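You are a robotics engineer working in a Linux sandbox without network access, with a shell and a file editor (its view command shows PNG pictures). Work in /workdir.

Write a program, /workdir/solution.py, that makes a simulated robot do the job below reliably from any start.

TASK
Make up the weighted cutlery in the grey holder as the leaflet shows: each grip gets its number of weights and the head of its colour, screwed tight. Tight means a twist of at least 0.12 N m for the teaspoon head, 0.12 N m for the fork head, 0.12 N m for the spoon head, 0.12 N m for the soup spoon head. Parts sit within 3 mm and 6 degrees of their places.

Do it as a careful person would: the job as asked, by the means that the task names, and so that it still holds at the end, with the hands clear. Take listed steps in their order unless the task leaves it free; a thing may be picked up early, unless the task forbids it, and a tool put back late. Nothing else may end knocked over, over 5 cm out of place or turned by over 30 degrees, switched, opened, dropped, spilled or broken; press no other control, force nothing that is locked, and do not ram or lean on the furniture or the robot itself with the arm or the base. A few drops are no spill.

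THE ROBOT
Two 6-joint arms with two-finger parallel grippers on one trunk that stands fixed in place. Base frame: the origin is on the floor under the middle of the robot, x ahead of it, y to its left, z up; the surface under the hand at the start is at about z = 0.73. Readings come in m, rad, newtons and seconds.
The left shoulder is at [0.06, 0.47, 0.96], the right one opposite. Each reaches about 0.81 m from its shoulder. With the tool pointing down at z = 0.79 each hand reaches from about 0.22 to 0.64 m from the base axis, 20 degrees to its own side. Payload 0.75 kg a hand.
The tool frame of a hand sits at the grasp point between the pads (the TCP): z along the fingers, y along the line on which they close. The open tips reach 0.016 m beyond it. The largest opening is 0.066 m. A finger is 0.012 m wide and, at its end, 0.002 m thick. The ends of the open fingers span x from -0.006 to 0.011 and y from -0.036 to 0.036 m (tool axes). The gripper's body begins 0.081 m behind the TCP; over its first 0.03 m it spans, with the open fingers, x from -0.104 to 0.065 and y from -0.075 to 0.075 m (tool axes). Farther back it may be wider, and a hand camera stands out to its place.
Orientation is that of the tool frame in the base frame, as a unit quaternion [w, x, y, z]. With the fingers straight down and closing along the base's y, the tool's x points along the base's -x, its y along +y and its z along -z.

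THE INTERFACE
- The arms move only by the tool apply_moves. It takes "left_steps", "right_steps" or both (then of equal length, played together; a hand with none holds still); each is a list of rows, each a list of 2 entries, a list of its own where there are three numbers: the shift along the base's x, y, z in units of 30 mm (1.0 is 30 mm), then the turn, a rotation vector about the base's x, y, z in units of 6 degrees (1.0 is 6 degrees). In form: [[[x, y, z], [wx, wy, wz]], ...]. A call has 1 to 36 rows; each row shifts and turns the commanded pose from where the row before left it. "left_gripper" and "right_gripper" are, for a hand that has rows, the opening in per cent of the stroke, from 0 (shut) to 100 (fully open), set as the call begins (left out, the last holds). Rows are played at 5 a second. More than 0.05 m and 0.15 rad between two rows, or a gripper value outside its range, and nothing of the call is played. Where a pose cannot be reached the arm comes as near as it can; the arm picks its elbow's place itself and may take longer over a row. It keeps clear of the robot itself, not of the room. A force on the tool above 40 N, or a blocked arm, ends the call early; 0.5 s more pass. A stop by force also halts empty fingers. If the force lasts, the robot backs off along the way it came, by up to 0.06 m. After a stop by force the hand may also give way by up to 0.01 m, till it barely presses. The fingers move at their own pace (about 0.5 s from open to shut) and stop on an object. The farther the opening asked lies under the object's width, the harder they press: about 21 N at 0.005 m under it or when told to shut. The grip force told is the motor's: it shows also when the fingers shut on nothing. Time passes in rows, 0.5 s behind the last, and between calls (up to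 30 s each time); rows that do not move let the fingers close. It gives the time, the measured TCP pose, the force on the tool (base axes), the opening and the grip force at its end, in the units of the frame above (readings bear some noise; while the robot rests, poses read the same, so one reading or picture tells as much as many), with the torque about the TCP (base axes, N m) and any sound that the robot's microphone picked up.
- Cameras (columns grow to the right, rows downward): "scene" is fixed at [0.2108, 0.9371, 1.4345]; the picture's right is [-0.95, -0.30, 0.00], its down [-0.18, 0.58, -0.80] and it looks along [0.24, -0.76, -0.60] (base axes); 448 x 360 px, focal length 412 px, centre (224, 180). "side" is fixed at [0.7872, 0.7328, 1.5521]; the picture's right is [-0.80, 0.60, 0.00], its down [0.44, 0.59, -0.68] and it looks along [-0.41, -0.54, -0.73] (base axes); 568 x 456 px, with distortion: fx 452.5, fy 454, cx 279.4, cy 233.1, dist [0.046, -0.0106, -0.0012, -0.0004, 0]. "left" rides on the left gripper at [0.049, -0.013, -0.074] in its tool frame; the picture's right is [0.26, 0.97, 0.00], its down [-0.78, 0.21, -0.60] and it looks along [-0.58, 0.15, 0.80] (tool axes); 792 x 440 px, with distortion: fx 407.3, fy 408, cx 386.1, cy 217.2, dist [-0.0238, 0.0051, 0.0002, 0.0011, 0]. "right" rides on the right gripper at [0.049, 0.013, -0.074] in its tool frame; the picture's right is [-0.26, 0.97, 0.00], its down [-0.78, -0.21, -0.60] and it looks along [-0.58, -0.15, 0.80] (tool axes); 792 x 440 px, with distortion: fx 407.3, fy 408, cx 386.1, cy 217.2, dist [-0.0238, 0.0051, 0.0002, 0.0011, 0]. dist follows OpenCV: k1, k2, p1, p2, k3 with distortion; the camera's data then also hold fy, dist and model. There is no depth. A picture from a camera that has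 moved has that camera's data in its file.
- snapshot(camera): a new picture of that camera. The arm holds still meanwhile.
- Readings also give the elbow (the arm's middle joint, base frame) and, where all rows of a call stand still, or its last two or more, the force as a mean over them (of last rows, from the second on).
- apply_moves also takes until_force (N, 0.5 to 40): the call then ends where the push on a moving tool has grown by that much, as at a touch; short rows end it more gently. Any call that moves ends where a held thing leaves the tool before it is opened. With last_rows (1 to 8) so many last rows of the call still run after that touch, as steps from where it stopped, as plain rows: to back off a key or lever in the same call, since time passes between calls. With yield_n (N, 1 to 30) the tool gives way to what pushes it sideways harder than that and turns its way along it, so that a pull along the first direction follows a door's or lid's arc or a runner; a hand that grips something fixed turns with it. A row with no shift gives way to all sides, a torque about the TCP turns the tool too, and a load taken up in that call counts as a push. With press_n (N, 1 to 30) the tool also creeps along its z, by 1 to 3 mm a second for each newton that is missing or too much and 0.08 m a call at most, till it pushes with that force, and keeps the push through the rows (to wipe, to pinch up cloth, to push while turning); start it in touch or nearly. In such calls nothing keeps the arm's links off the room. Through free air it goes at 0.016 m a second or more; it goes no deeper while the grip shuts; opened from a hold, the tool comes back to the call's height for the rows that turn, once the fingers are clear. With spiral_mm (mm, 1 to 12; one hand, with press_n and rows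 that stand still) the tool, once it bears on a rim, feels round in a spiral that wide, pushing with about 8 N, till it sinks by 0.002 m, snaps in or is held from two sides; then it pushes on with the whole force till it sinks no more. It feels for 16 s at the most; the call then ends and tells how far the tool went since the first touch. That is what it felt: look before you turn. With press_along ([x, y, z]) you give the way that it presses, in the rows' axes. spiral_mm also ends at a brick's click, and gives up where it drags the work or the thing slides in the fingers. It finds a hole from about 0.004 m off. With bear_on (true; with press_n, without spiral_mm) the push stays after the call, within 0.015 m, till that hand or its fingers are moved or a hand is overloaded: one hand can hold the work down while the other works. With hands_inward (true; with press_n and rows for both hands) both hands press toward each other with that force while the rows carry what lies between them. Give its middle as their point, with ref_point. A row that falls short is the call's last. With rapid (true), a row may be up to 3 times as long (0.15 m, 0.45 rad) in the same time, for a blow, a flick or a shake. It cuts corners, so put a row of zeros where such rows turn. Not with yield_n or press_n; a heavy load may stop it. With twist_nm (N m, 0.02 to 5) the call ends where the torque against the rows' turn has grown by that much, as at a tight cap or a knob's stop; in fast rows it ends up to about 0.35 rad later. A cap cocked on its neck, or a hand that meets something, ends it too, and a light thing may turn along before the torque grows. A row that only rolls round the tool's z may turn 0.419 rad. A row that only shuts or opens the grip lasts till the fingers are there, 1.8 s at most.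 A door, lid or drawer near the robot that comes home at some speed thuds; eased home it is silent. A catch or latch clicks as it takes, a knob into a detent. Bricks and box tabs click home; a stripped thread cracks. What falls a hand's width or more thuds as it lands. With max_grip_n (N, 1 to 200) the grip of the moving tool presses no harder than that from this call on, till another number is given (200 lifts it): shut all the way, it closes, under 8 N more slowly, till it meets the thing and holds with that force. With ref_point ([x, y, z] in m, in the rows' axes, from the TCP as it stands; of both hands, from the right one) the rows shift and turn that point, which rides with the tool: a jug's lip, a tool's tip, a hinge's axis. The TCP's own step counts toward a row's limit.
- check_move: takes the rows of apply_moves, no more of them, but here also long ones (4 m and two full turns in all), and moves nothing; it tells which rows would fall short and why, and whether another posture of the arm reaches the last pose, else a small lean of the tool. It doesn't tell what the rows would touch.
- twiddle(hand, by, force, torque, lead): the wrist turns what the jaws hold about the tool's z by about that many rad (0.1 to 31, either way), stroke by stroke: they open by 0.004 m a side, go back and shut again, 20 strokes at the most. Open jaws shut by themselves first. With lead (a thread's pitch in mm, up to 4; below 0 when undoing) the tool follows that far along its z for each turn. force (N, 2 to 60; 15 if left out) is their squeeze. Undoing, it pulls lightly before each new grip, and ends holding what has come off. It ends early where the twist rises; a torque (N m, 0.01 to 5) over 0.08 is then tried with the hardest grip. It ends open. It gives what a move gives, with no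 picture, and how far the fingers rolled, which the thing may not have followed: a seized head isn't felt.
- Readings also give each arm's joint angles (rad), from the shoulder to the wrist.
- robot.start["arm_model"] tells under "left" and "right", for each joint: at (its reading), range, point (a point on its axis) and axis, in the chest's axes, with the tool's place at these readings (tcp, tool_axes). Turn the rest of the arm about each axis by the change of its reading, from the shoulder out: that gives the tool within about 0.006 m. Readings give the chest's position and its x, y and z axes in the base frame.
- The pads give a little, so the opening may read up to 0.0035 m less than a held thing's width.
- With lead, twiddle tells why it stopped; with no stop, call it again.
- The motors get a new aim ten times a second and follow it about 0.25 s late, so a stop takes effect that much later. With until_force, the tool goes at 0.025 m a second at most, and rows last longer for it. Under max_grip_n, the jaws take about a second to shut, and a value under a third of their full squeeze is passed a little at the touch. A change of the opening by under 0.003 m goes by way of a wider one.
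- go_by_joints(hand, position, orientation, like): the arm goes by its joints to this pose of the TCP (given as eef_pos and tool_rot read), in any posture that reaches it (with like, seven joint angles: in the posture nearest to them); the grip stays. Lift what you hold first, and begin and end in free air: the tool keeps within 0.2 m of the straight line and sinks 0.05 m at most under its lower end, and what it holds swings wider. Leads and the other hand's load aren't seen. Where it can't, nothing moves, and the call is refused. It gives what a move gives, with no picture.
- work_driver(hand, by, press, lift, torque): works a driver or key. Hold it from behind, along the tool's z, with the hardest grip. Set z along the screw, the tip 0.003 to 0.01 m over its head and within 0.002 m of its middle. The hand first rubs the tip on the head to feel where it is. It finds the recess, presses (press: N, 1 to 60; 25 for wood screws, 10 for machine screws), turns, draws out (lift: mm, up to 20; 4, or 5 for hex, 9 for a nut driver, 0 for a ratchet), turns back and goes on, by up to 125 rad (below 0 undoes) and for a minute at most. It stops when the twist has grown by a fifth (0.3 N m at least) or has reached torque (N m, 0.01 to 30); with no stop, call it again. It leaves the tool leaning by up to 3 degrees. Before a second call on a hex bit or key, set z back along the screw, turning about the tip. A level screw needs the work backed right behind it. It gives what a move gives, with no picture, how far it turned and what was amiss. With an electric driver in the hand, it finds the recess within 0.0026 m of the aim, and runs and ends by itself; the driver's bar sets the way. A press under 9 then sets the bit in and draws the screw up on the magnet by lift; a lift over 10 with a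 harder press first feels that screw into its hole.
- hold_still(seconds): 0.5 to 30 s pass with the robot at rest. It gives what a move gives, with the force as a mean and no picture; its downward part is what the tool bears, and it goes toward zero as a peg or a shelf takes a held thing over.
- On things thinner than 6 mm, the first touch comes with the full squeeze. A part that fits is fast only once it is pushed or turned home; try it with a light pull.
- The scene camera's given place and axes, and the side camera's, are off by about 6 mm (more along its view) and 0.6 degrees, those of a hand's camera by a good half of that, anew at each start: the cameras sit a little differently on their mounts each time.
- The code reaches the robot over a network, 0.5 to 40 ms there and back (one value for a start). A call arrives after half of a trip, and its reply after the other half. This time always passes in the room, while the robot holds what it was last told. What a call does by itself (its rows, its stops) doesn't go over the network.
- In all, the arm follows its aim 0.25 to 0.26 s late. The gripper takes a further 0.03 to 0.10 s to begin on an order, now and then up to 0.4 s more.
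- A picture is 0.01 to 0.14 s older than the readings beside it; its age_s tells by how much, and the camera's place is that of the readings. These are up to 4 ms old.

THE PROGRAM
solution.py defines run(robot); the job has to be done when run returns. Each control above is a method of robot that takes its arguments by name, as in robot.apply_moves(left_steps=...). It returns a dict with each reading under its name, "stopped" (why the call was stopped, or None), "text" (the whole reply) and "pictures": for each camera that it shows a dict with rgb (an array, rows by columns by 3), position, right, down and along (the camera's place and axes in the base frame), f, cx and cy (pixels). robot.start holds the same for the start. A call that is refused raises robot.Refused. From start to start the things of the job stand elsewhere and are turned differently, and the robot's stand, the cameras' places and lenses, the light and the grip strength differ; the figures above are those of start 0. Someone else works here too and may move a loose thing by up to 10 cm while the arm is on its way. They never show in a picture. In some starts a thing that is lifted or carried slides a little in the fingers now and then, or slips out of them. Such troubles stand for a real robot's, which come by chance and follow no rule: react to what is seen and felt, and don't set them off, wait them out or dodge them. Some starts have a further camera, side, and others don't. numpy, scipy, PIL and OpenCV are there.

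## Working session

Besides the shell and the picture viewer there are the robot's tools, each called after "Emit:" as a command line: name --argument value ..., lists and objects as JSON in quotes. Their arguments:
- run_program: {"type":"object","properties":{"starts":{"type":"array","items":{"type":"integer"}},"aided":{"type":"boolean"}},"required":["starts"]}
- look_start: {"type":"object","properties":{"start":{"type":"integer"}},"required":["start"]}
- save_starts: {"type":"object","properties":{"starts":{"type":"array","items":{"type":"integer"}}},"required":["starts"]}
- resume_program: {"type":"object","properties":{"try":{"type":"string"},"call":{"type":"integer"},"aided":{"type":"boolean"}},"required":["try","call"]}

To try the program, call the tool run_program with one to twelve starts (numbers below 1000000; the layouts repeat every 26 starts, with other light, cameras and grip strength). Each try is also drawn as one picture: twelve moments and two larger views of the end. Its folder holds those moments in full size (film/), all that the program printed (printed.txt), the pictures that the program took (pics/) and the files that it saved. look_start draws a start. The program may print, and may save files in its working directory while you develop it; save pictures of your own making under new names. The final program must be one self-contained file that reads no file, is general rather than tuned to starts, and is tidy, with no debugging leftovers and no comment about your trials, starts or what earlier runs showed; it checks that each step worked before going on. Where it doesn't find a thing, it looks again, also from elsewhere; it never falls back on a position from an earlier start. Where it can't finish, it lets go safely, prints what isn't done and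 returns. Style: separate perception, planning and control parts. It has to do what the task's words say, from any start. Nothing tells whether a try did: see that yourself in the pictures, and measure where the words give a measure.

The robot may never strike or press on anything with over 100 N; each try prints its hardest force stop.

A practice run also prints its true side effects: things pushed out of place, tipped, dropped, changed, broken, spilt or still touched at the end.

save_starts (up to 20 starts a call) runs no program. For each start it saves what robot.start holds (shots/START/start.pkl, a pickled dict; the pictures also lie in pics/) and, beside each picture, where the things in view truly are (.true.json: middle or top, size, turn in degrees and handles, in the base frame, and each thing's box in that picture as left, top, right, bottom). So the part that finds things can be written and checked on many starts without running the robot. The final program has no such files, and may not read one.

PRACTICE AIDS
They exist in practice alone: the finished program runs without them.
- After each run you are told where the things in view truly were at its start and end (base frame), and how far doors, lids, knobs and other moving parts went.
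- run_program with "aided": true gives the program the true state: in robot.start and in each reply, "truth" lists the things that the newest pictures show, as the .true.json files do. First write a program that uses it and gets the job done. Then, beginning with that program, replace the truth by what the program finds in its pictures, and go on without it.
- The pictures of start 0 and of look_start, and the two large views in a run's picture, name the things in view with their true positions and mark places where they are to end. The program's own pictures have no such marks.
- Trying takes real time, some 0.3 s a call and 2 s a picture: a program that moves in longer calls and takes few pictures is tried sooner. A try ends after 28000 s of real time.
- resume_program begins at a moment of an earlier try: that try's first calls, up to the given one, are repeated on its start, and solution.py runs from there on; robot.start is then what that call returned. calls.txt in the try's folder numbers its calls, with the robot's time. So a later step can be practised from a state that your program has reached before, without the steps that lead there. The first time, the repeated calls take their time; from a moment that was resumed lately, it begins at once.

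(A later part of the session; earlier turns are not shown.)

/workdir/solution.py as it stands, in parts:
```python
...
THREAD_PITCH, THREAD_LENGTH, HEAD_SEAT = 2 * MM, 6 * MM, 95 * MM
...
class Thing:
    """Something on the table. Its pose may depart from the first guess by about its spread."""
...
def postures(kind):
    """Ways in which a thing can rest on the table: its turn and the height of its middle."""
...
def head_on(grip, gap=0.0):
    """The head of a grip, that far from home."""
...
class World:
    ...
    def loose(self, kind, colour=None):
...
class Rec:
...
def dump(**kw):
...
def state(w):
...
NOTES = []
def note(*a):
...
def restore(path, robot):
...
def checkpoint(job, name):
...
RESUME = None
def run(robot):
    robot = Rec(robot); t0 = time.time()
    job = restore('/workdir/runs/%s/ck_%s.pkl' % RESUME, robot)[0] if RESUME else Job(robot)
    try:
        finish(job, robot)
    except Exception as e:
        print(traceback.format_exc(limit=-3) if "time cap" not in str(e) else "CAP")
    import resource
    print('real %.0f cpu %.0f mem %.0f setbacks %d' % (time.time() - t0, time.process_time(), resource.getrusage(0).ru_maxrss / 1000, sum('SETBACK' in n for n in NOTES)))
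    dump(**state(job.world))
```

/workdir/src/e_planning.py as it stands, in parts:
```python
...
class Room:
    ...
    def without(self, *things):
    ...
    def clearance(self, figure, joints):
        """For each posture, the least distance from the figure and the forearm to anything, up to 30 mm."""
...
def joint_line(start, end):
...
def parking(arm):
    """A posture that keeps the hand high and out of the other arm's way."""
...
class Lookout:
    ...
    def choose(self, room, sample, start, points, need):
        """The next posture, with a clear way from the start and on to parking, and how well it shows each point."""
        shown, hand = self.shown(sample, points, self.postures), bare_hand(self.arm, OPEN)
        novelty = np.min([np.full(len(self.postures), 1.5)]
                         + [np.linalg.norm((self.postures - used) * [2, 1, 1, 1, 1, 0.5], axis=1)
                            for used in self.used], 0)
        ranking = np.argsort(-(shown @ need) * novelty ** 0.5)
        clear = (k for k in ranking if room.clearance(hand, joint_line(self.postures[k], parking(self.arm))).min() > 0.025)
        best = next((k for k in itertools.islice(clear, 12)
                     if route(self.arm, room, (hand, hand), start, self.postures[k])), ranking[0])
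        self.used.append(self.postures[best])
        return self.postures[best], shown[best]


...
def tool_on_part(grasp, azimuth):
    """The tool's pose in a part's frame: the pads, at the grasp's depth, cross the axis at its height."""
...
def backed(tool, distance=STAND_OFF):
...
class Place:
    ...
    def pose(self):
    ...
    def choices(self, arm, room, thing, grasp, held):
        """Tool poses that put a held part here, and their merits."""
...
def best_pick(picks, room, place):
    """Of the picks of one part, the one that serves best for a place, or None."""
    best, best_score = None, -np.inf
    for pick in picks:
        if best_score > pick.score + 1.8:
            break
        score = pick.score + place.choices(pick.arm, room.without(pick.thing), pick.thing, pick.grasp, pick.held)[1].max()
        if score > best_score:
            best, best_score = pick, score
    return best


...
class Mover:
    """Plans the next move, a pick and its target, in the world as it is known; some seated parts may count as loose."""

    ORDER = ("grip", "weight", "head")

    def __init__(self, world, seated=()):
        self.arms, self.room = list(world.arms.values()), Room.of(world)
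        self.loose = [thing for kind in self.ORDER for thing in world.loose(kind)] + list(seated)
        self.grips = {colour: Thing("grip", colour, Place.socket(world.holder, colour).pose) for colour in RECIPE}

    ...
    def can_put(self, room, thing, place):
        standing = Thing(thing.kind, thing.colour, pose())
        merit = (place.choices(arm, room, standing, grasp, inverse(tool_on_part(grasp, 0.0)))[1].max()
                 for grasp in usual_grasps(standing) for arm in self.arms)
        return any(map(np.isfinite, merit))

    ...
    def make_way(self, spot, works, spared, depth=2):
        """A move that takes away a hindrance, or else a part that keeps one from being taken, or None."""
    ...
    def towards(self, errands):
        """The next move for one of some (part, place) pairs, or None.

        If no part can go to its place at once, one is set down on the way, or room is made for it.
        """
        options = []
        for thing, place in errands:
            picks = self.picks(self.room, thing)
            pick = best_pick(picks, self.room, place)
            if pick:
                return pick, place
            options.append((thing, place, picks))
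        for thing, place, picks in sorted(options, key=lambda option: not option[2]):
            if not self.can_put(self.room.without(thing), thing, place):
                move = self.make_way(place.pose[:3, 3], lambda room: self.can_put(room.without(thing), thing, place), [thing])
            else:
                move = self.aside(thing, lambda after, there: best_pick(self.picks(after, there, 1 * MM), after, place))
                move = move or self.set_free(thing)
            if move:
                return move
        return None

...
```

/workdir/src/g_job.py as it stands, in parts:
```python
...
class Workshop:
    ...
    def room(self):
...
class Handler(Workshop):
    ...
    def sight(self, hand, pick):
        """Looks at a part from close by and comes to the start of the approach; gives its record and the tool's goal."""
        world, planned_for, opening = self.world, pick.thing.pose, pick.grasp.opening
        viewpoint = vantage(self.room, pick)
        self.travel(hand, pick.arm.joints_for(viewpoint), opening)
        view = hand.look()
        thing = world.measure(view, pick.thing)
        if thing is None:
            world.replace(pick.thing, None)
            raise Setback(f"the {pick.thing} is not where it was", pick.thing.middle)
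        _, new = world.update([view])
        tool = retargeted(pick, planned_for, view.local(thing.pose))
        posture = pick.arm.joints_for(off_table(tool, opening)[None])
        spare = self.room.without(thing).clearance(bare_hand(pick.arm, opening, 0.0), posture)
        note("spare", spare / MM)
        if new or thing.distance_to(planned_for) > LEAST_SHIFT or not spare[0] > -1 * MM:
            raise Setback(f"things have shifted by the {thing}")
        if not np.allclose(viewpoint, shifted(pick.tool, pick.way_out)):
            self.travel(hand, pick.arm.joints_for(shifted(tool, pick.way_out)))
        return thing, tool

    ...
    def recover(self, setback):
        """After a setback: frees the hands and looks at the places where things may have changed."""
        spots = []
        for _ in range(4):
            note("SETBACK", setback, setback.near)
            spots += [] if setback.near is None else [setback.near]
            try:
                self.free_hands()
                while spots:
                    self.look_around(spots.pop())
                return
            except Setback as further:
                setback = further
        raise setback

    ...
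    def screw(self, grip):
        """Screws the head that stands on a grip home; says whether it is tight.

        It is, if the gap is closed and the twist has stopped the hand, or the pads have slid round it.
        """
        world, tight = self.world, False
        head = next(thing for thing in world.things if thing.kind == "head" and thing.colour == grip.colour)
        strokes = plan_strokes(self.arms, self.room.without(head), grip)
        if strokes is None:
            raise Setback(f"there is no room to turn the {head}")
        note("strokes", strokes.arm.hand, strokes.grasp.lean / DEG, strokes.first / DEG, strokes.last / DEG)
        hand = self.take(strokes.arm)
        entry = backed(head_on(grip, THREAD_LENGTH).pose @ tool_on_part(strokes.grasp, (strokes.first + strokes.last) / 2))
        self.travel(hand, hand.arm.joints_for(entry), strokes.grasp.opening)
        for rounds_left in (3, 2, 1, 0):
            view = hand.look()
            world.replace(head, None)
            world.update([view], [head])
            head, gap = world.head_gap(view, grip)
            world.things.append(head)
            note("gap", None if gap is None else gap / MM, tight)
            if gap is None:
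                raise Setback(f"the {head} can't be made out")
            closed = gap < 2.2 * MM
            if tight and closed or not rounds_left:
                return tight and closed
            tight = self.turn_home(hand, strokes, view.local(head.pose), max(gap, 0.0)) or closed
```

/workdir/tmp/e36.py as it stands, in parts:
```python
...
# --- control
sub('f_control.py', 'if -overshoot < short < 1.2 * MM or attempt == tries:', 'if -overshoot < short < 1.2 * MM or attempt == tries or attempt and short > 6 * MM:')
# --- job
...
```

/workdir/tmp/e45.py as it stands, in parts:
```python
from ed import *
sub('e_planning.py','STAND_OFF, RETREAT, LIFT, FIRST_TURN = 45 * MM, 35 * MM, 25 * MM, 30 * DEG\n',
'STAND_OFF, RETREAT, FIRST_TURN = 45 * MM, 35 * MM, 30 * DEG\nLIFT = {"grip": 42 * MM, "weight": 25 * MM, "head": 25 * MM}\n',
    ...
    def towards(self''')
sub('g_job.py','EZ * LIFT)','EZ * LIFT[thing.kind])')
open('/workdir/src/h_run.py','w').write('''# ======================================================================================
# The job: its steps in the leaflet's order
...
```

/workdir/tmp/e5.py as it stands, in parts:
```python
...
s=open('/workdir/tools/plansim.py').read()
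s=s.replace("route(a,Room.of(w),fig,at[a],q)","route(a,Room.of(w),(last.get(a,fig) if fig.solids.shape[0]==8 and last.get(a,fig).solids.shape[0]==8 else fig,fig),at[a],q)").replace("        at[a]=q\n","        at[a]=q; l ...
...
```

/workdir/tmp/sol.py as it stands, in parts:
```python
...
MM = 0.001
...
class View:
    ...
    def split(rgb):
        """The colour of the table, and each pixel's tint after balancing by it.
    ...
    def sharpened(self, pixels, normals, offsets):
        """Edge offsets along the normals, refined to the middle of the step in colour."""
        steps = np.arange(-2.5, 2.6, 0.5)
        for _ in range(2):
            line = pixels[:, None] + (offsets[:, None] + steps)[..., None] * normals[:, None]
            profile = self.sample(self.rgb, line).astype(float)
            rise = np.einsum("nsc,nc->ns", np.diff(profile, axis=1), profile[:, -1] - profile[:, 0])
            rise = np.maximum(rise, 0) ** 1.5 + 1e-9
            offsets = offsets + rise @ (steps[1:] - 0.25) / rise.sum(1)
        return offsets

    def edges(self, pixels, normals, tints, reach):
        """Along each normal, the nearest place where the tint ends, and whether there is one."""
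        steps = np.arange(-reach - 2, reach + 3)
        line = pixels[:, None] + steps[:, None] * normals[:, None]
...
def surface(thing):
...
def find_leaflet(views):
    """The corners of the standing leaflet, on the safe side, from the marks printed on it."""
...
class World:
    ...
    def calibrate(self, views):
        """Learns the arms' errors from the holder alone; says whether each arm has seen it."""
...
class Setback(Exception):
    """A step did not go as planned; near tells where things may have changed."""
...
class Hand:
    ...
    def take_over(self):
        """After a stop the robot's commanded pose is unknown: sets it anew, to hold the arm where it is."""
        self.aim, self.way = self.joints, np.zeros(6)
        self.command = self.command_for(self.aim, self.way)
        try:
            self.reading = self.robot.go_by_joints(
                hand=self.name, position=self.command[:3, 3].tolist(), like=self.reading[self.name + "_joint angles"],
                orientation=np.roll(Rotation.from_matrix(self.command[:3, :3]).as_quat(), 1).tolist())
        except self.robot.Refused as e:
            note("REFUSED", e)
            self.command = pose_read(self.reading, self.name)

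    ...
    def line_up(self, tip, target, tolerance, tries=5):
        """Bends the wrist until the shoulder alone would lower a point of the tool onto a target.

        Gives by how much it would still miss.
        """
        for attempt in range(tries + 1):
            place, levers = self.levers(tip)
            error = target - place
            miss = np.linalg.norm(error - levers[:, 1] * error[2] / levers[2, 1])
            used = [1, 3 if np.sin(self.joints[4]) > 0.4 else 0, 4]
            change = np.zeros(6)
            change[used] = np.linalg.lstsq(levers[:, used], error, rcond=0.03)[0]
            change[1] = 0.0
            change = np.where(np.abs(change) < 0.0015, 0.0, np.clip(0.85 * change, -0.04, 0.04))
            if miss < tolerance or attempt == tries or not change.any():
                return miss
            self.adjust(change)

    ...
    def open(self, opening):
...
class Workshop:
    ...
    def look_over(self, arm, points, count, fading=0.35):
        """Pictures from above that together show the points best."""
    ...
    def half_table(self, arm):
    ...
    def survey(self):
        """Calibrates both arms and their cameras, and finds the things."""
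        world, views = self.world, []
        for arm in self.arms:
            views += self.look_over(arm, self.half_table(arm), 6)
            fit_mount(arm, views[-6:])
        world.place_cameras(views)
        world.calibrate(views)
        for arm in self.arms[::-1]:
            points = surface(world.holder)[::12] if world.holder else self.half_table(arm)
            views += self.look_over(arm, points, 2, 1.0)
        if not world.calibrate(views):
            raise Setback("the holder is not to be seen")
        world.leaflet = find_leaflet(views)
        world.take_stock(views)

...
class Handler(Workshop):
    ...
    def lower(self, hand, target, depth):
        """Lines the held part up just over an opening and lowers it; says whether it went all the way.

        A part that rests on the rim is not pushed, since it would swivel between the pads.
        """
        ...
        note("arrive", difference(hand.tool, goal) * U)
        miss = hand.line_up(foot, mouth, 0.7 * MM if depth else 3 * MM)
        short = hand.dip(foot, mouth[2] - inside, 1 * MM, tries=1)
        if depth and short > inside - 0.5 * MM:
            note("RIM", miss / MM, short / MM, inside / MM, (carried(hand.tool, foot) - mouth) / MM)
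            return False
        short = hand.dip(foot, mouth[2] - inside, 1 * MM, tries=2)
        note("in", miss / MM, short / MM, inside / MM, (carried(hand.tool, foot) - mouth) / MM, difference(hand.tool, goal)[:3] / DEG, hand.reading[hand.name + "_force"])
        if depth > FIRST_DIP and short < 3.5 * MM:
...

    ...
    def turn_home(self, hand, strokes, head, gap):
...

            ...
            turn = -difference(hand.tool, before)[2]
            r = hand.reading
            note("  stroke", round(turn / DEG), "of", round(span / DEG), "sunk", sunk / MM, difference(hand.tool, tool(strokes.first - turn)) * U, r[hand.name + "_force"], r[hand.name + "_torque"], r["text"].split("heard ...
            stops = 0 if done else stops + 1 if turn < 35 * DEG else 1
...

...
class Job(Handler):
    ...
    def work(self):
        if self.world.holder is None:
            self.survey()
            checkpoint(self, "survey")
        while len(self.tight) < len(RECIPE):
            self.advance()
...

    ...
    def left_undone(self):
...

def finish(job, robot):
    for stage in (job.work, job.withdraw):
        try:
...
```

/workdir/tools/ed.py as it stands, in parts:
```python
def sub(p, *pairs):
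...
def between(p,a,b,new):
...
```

View /workdir/tmp/v.png

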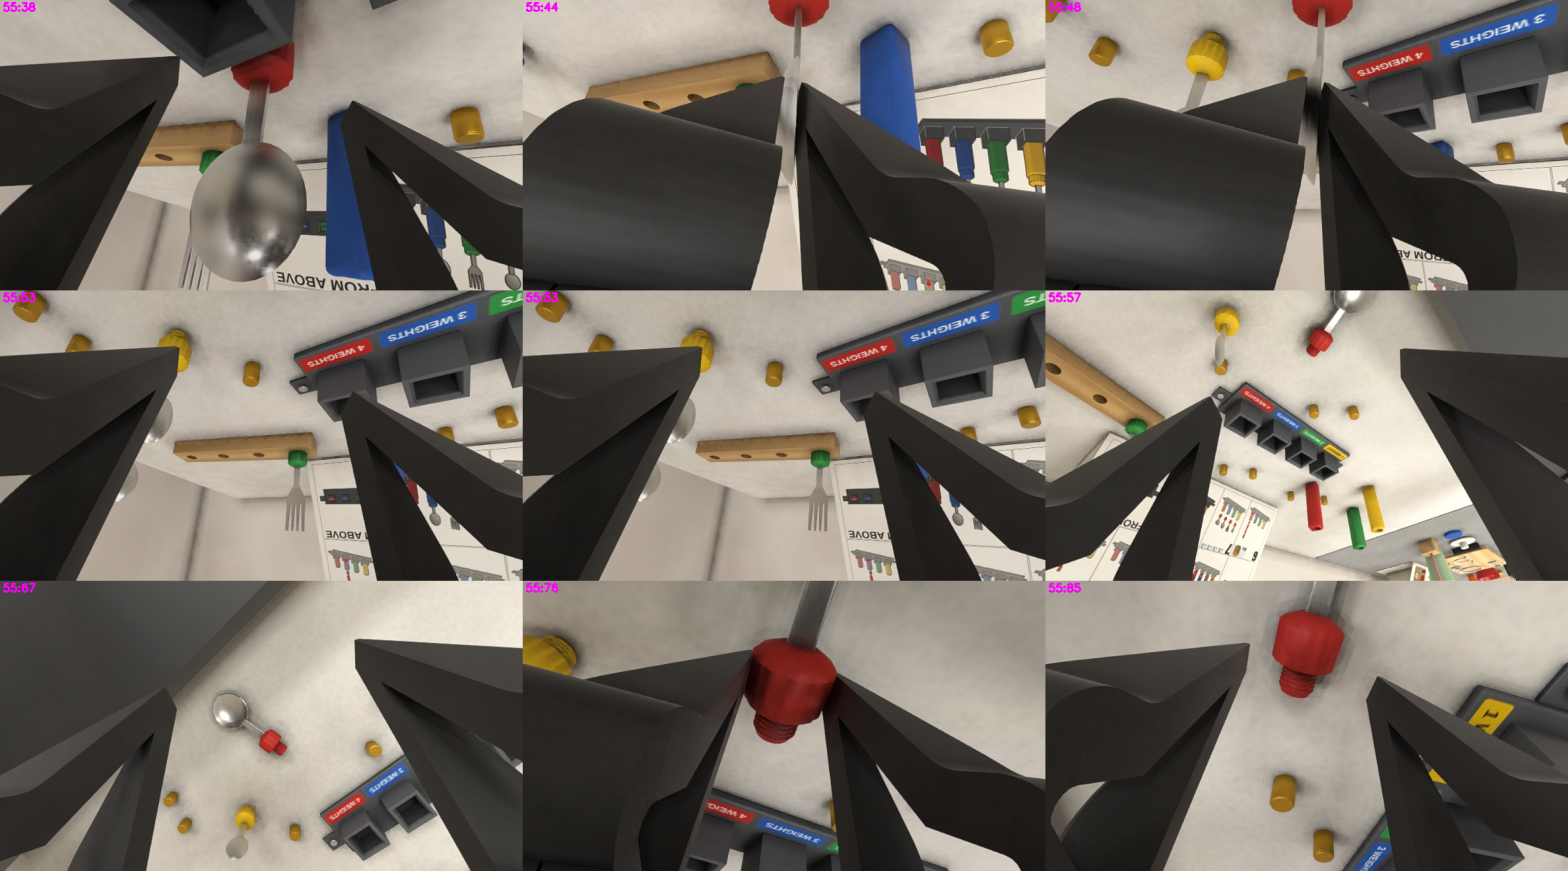

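```bash
cd /workdir && cat tools/build.py tools/undef.py; sed -n 180,340p src/c_vision.py
```

```text
import sys,glob
parts=sorted(glob.glob('/workdir/src/[a-z]_*.py'))
src='\n\n'.join(open(p).read().rstrip('\n')+'\n' for p in parts)
open('/workdir/tmp/sol.py','w').write(src)
if len(sys.argv)>1:
    extra=''.join('\n\n'+open(p).read() for p in sys.argv[1:] if p!='final')
    open('/workdir/solution.py','w').write(src+extra)
print(len(src.splitlines()),'lines')
import builtins,symtable,re
src=open('/workdir/solution.py').read()
t=symtable.symtable(src,'s','exec'); own={s.get_name() for s in t.get_symbols() if s.is_assigned() or s.is_imported() or s.is_namespace()}; G=own|set(dir(builtins))
def walk(t):
    for s in t.get_symbols():
        if s.is_global() and s.is_referenced() and s.get_name() not in G: print('undefined',t.get_name(),s.get_name())
    for c in t.get_children(): walk(c)
walk(t)
for n in own|set(re.findall(r'def (\w+)',src)):
    if len(re.findall(r'\b'+n+r'\b',src))<2 and n not in('run','reducer_override','persistent_id','persistent_load','__getattr__','__str__'): print('unused',n)
        ends = inside[:, :-3] & inside[:, 1:-2] & outside[:, 2:-1] & outside[:, 3:]
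        places = steps[1:-2] + 0.5
        nearest = np.where(ends, np.abs(places), np.inf).argmin(1)
        return self.sharpened(pixels, normals, places[nearest]), ends.any(1)


def outline(view, shape, placed):
    """Points on the outlines of a shape placed in the camera's frame: place, pixel, normal, piece."""
    found = []
    for index, (corners, _) in enumerate(shape.pieces):
        points = carried(placed, corners)
        if points[:, 2].min() < 0.01:
            continue
        flat = points[:, :2] / points[:, 2:] * view.focal
        order = cv2.convexHull(flat.astype(np.float32), returnPoints=False).ravel()
        run = np.r_[0, np.cumsum(np.linalg.norm(np.roll(flat[order], -1, 0) - flat[order], axis=1))]
        if run[-1] < 12:
            continue
        at = np.arange(1.0, run[-1], np.clip(run[-1] / 70, 3.0, 9.0))
        side = np.searchsorted(run, at, "right") - 1
        start, end = points[order[side]], points[np.roll(order, -1)[side]]
        share = ((at - run[side]) / (run[side + 1] - run[side]))[:, None]
        share = share * start[:, 2:] / (share * start[:, 2:] + (1 - share) * end[:, 2:])
        found.append(np.c_[start + share * (end - start), end - start, np.full(len(at), index)])
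    found = np.concatenate(found) if found else np.zeros((0, 7))
    pixels = view.project(found[:, :3])
    found, pixels = found[view.contains(pixels)], pixels[view.contains(pixels)]
    along = unit(view.project(found[:, :3] + 1e-4 * unit(found[:, 3:6])) - pixels)
    return found[:, :3], pixels, along[:, ::-1] * [1, -1], found[:, 6].astype(int)


def pixel_slopes(view, places, normals, origin):
    """How pixels move along their normals when the points are nudged about an origin."""
    pull = np.c_[normals * view.focal, -np.sum(normals * view.focal * places[:, :2], 1) / places[:, 2]]
    pull /= places[:, 2:]
    return np.c_[np.cross(places - origin, pull), pull]


def edge_rows(view, shape, placed, others, reach):
    """Slopes and offsets of the outline's edges that were found, and how many were to be seen.

    others holds the solids of all else in the camera's frame, and their tints.
    """
    places, pixels, normals, piece = outline(view, shape, placed)
    if len(places) == 0:
        return np.zeros((0, 6)), np.zeros(0), 0
    solids = np.concatenate([planes_in(placed, shape.solids), others[0]])
    tints, own = np.r_[shape.tints, others[1]], shape.tints[piece]
    foreign = np.arange(len(solids)) != piece[:, None]
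    rays, outward = places / places[:, 2:], np.c_[normals / view.focal, np.zeros(len(normals))]
    beyond, within = ray_depths(rays + 3 * outward, solids), ray_depths(rays - 2 * outward, solids)
    hidden = np.minimum(beyond, within) < places[:, 2:] * 0.975
    merged = np.isfinite(beyond) & ((tints == own[:, None]) | (own[:, None] == DARK))
    clear = ~np.any((hidden | merged) & foreign, 1)
    if not clear.any():
        return np.zeros((0, 6)), np.zeros(0), 0
    places, pixels, normals = places[clear], pixels[clear], normals[clear]
    offsets, found = view.edges(pixels, normals, own[clear], reach)
    return pixel_slopes(view, places, normals, placed[:3, 3])[found], offsets[found], len(places)


class Fit:
    """A shape's pose fitted to its outline in one or more views.

    sights is a list of (view, camera pose, others). spread tells how far each part of the twist may
    go from the guess, and search how far off the outline is looked for at first.
    """

    EDGE_NOISE, SWELL = 0.5, 0.3

    def __init__(self, shape, guess, spread, sights, search):
        self.pose = guess
        for share in (1.0, 0.7, 0.3, 0.0):
            rows = []
            for view, camera, others in sights:
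                placed = inverse(camera) @ self.pose
                depth = max(carried(placed, shape.middle)[2], 0.05)
                reach = int(np.clip(share * search * view.focal[0] / depth, 3, 45))
                slopes, offsets, count = edge_rows(view, shape, placed, others, reach)
                rows.append((slopes @ np.kron(np.eye(2), camera[:3, :3].T), offsets, count, reach))
            step = self.step(rows, difference(self.pose, guess), spread)
            self.pose = nudged(self.pose, step)
        self.rows = [(slopes, offsets - slopes @ step) for slopes, offsets, _, _ in rows]
        self.expected = np.array([row[2] for row in rows])
        self.matched = np.array([np.sum(np.abs(offsets) < 1.3) for _, offsets in self.rows])
        self.quality = self.matched.sum() / max(self.expected.sum(), 1)
        self.convincing = self.quality >= 0.55 and self.matched.sum() >= 12
        self.beyond_doubt = self.quality >= 0.8 and self.matched.sum() >= min(60, 0.6 * sum(
            len(outline(view, shape, inverse(camera) @ self.pose)[0]) for view, camera, _ in sights))

    def step(self, rows, drift, spread):
        slopes, offsets = (np.concatenate([row[k] for row in rows]) for k in (0, 1))
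        scale = np.concatenate([np.full(len(row[1]), row[3] / 3.0) for row in rows])
        step = np.zeros(6)
        for narrowing in (1.5, 1.0, 0.7):
            noise = self.EDGE_NOISE * scale
            weights = 1 / (1 + ((offsets - slopes @ step) / (narrowing * scale)) ** 2) ** 2 / noise ** 2
            normal = slopes.T @ (slopes * weights[:, None]) + np.diag(spread ** -2.0)
            step = np.linalg.solve(normal, slopes.T @ (weights * offsets) - drift / spread ** 2)
        return step

    def evidence(self, index):
        """One view's edges boiled down to (A, b): a twist x from the pose costs |A x - b|^2."""
        slopes, offsets = self.rows[index]
        weights = 1 / (1 + (offsets / 0.8) ** 2) / self.EDGE_NOISE
        table = np.c_[np.ones(len(offsets)), slopes, offsets] * weights[:, None]
        upper = np.linalg.qr(np.r_[table, np.diag([1 / self.SWELL] + [1e-6] * 7)], "r")
        return upper[1:7, 1:7], upper[1:7, 7]


def finger_edges(width):
    """Points on the fingers' straight outline edges, and the edges' directions, in the tool frame."""
    lines = [([-0.3, -0.1, 16.0], [-20.35, 5.4, -40.0], np.linspace(0.06, 0.9, 16)),
             ([6.5, 0.05, 15.1], [-0.3, -0.1, 14.7], np.linspace(0.25, 0.8, 6)),
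             ([16.2, 16.9, -20.0], [8.8, 1.74, 16.0], np.linspace(0.2, 0.94, 12))]
    points = np.concatenate([a + np.outer(t, np.subtract(b, a)) for a, b, t in lines]) * MM + EY * 0.495 * width
    along = np.concatenate([np.tile(np.subtract(b, a), (len(t), 1)) for a, b, t in lines])
    return np.r_[points, points * [1, -1, 1]], unit(np.r_[along, along * [-1, 1, -1]])


def fit_mount(arm, views):
    """Finds the camera's place on the hand from the outline of the open fingers."""
    points, along = finger_edges(views[0].width)
    view = views[0]
    bright = np.mean([v.rgb.max(2) / v.white.max() for v in views], 0).astype(np.float32)
    dark = np.log(cv2.GaussianBlur(bright, (0, 0), 0.6) + 0.12)

    def seen_from(mount):
        places = carried(inverse(mount), points)
        pixels = view.project(places)
        ahead = unit(view.project(places + 1e-4 * along @ mount[:3, :3]) - pixels)
        return places, pixels, np.c_[-ahead[:, 1], ahead[:, 0]]

    places, _, normals = seen_from(arm.mount)
    shifts = grid(*[np.arange(-11, 11.1, 1.0) * MM] * 3)
    pixels = view.project(places - (shifts @ arm.mount[:3, :3])[:, None])
    contrast = view.sample(dark, pixels + 4 * normals) - view.sample(dark, pixels - 4 * normals)
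    twist = np.r_[np.zeros(3), shifts[np.clip(contrast, -0.3, 0.6).mean(1).argmax()]]
    prior = np.diag(arm.SPREAD[arm.MOUNT] ** -2.0)
    for reach in (8, 6, 4, 3, 3):
        mount = nudged(arm.mount, twist)
        places, pixels, normals = seen_from(mount)
        steps = np.arange(-reach - 2, reach + 2.1, 0.5)
        rise = np.diff(view.sample(bright, pixels[:, None] + steps[:, None] * normals[:, None]), axis=1)
        peak = steps[cv2.blur(rise, (3, 1)).argmax(1)]
        near = np.maximum(rise, 0) * (np.abs(steps[1:] - 0.5 - peak[:, None]) < 1.6) + 1e-9
        offsets = near @ (steps[1:] - 0.25) / near.sum(1)
        slopes = -pixel_slopes(view, places, normals, 0.0) @ np.kron(np.eye(2), mount[:3, :3].T)
        weights = view.contains(pixels, 6) * (near.sum(1) > 0.1) / (1 + (offsets / (reach / 4)) ** 2)
        information = slopes.T @ (slopes * weights[:, None]) + prior
        twist = twist + np.linalg.solve(information, slopes.T @ (weights * offsets) - prior @ twist)
    arm.errors[arm.MOUNT] = arm.prior[arm.MOUNT] = twist
    floor = np.diag(np.r_[np.full(3, 0.1 * DEG), np.full(3, 0.2 * MM)] ** 2)
    arm.information[arm.MOUNT, arm.MOUNT] = np.linalg.inv(np.linalg.inv(information) + floor)
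    return weights.mean() > 0.5
```

```bash
cd /workdir && cat > tmp/e46.py <<'E'
from ed import *
sub('c_vision.py','    return weights.mean() > 0.5\n','')
sub('f_control.py','''        except self.robot.Refused as e:
            note("REFUSED", e)
''','''        except self.robot.Refused:
            note("REFUSED")
''','''        """Bends the wrist until the shoulder alone would lower a point of the tool onto a target.

        Gives by how much it would still miss.
        """
        for attempt in range(tries + 1):
''','''        """Bends the wrist until the shoulder alone would lower a point of the tool onto a target."""
        for _ in range(tries):
''','''            if miss < tolerance or attempt == tries or not change.any():
                return miss
''','''            if miss < tolerance or not change.any():
                return
''')
sub('g_job.py','miss = hand.line_up(','hand.line_up(','note("RIM", miss / MM, ','note("RIM", ','note("in", miss / MM, ','note("in", ',
'            r = hand.reading\n','',', r[hand.name + "_force"], r[hand.name + "_torque"], r["text"].split("heard")[1:])',', hand.reading[hand.name + "_force"], hand.reading[hand.name + "_torque"], hand.reading["text"].split("heard")[1:])',
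'''        for arm in self.arms[::-1]:
            points = surface(world.holder)[::12] if world.holder else self.half_table(arm)
            views += self.look_over(arm, points, 2, 1.0)
        if not world.calibrate(views):
            raise Setback("the holder is not to be seen")
        world.leaflet = find_leaflet(views)
''','''        for _ in range(2):
            for arm in self.arms[::-1]:
                points = surface(world.holder)[::12] if world.holder else self.half_table(arm)
                views += self.look_over(arm, points, 2, 1.0)
            calibrated = world.calibrate(views)
            world.leaflet = find_leaflet(views)
            if calibrated and world.leaflet is not None:
                break
        if not calibrated:
            raise Setback("the holder is not to be seen")
''')
sub('h_run.py','''        if self.world.holder is None:
            self.survey()
            checkpoint(self, "survey")
''','''        self.survey()
        checkpoint(self, "survey")
''')
between('h_run.py','def finish(job, robot):',None,'''def run(robot):
    job = Job(robot)
    for stage in (job.work, job.withdraw):
        try:
            stage()
        except Exception as reason:
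            note("FAULT", traceback.format_exc(limit=-3))
            print("Stopped:", reason)
    undone = job.left_undone()
    print("Not done: " + "; ".join(undone) if undone else "Done.")
''')
E
./py tmp/e46.py
cat > tools/build.py <<'E'
import sys,glob,re
parts=sorted(glob.glob('/workdir/src/[a-z]_*.py'))
src='\n\n'.join(open(p).read().rstrip('\n')+'\n' for p in parts)
open('/workdir/tmp/sol.py','w').write(src)
if sys.argv[1:]==['final']:
    src=''.join(l for l in src.splitlines(True) if not re.match(r'\s*(note|checkpoint)\(',l))
    open('/workdir/solution.py','w').write(src)
elif len(sys.argv)>1:
    open('/workdir/solution.py','w').write(src+''.join('\n\n'+open(p).read() for p in sys.argv[1:]))
print(len(src.splitlines()),'lines')
E
cat > tmp/full.py <<'E'
RESUME = None
_run, _Job = run, Job
def run(robot):
    global Job
    robot = Rec(robot); t0 = time.time()
    job = restore('/workdir/runs/%s/ck_%s.pkl' % RESUME, robot)[0] if RESUME else Job(robot)
    if RESUME: _Job.survey = lambda self: None
    def once(robot):
        global Job
        Job = _Job; return job
    Job = once
    _run(robot)
    import resource
    print('real %.0f cpu %.0f mem %.0f setbacks %d' % (time.time() - t0, time.process_time(), resource.getrusage(0).ru_maxrss / 1000, sum('SETBACK' in n for n in NOTES)))
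    dump(**state(job.world))
E
python3 tools/build.py final; python3 tools/undef.py; awk 'length>120 {print FNR": "length}' solution.py | tr '\n' ' '; python3 -m pyflakes solution.py 2>&1 | head; grep -n "#" solution.py | grep -v "# ====" 
```

```text
2496 lines
1398: 123 1615: 122 1743: 126 2094: 121 2293: 123 
python3.13: No module named pyflakes
25:# What the leaflet asks for, in the order of its steps and of the holder's sockets.
28:# Sizes of the parts.
43:# Geometry
156:# Kinematics
300:# Perception: pictures, outlines and their fit
635:# Perception: the things on the table and the arms' errors, estimated together
1211:# Planning: clearances, routes and viewpoints
1406:# Planning: grasps and transfers
1801:# Control
1981:# The job: moving about and looking
2082:# The job: handling a part
2310:# The job: its steps in the leaflet's order
```

```bash
cd /workdir && cat > tmp/e47.py <<'E'
from ed import *
sub('e_planning.py','''        clear = (k for k in ranking if room.clearance(hand, joint_line(self.postures[k], parking(self.arm))).min() > 0.025)
''','''        parked = parking(self.arm)
        clear = (k for k in ranking if room.clearance(hand, joint_line(self.postures[k], parked)).min() > 0.025)
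''','''        score = pick.score + place.choices(pick.arm, room.without(pick.thing), pick.thing, pick.grasp, pick.held)[1].max()
''','''        _, scores = place.choices(pick.arm, room.without(pick.thing), pick.thing, pick.grasp, pick.held)
        score = pick.score + scores.max()
''','''            if not self.can_put(self.room.without(thing), thing, place):
                move = self.make_way(place.pose[:3, 3], lambda room: self.can_put(room.without(thing), thing, place), [thing])
''','''            if not self.can_put(self.room, thing, place):
                move = self.make_way(place.pose[:3, 3], lambda room: self.can_put(room, thing, place), [thing])
''','''        standing = Thing(thing.kind, thing.colour, pose())
''','''        room, standing = room.without(thing), Thing(thing.kind, thing.colour, pose())
''','''"""Plans the next move, a pick and its target, in the world as it is known; some seated parts may count as loose."""''',
'''"""Plans the next move, a pick and its target, in the known world; some seated parts may count as loose."""''')
sub('g_job.py','''"""Looks at a part from close by and comes to the start of the approach; gives its record and the tool's goal."""''',
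'''"""Looks at a part closely and comes to the start of the approach; gives its record and the tool's goal."""''',
'''        entry = backed(head_on(grip, THREAD_LENGTH).pose @ tool_on_part(strokes.grasp, (strokes.first + strokes.last) / 2))
''','''        middle = (strokes.first + strokes.last) / 2
        entry = backed(head_on(grip, THREAD_LENGTH).pose @ tool_on_part(strokes.grasp, middle))
''','''            note("SETBACK", setback, setback.near)
''','''            note("SETBACK", setback, setback.near)
            print("Setback:", setback)
''')
E
./py tmp/e47.py; grep -n "can_put" src/*.py | cut -c1-140; python3 tools/build.py final; python3 tools/undef.py; awk 'length>120 {print FNR": "length}' solution.py; cp solution.py tmp/final_v1.py
```

```text
src/e_planning.py:455:    def can_put(self, room, thing, place):
src/e_planning.py:535:            if not self.can_put(self.room, thing, place):
src/e_planning.py:536:                move = self.make_way(place.pose[:3, 3], lambda room: self.can_put(room, thing, place), [thing])
2500 lines
```

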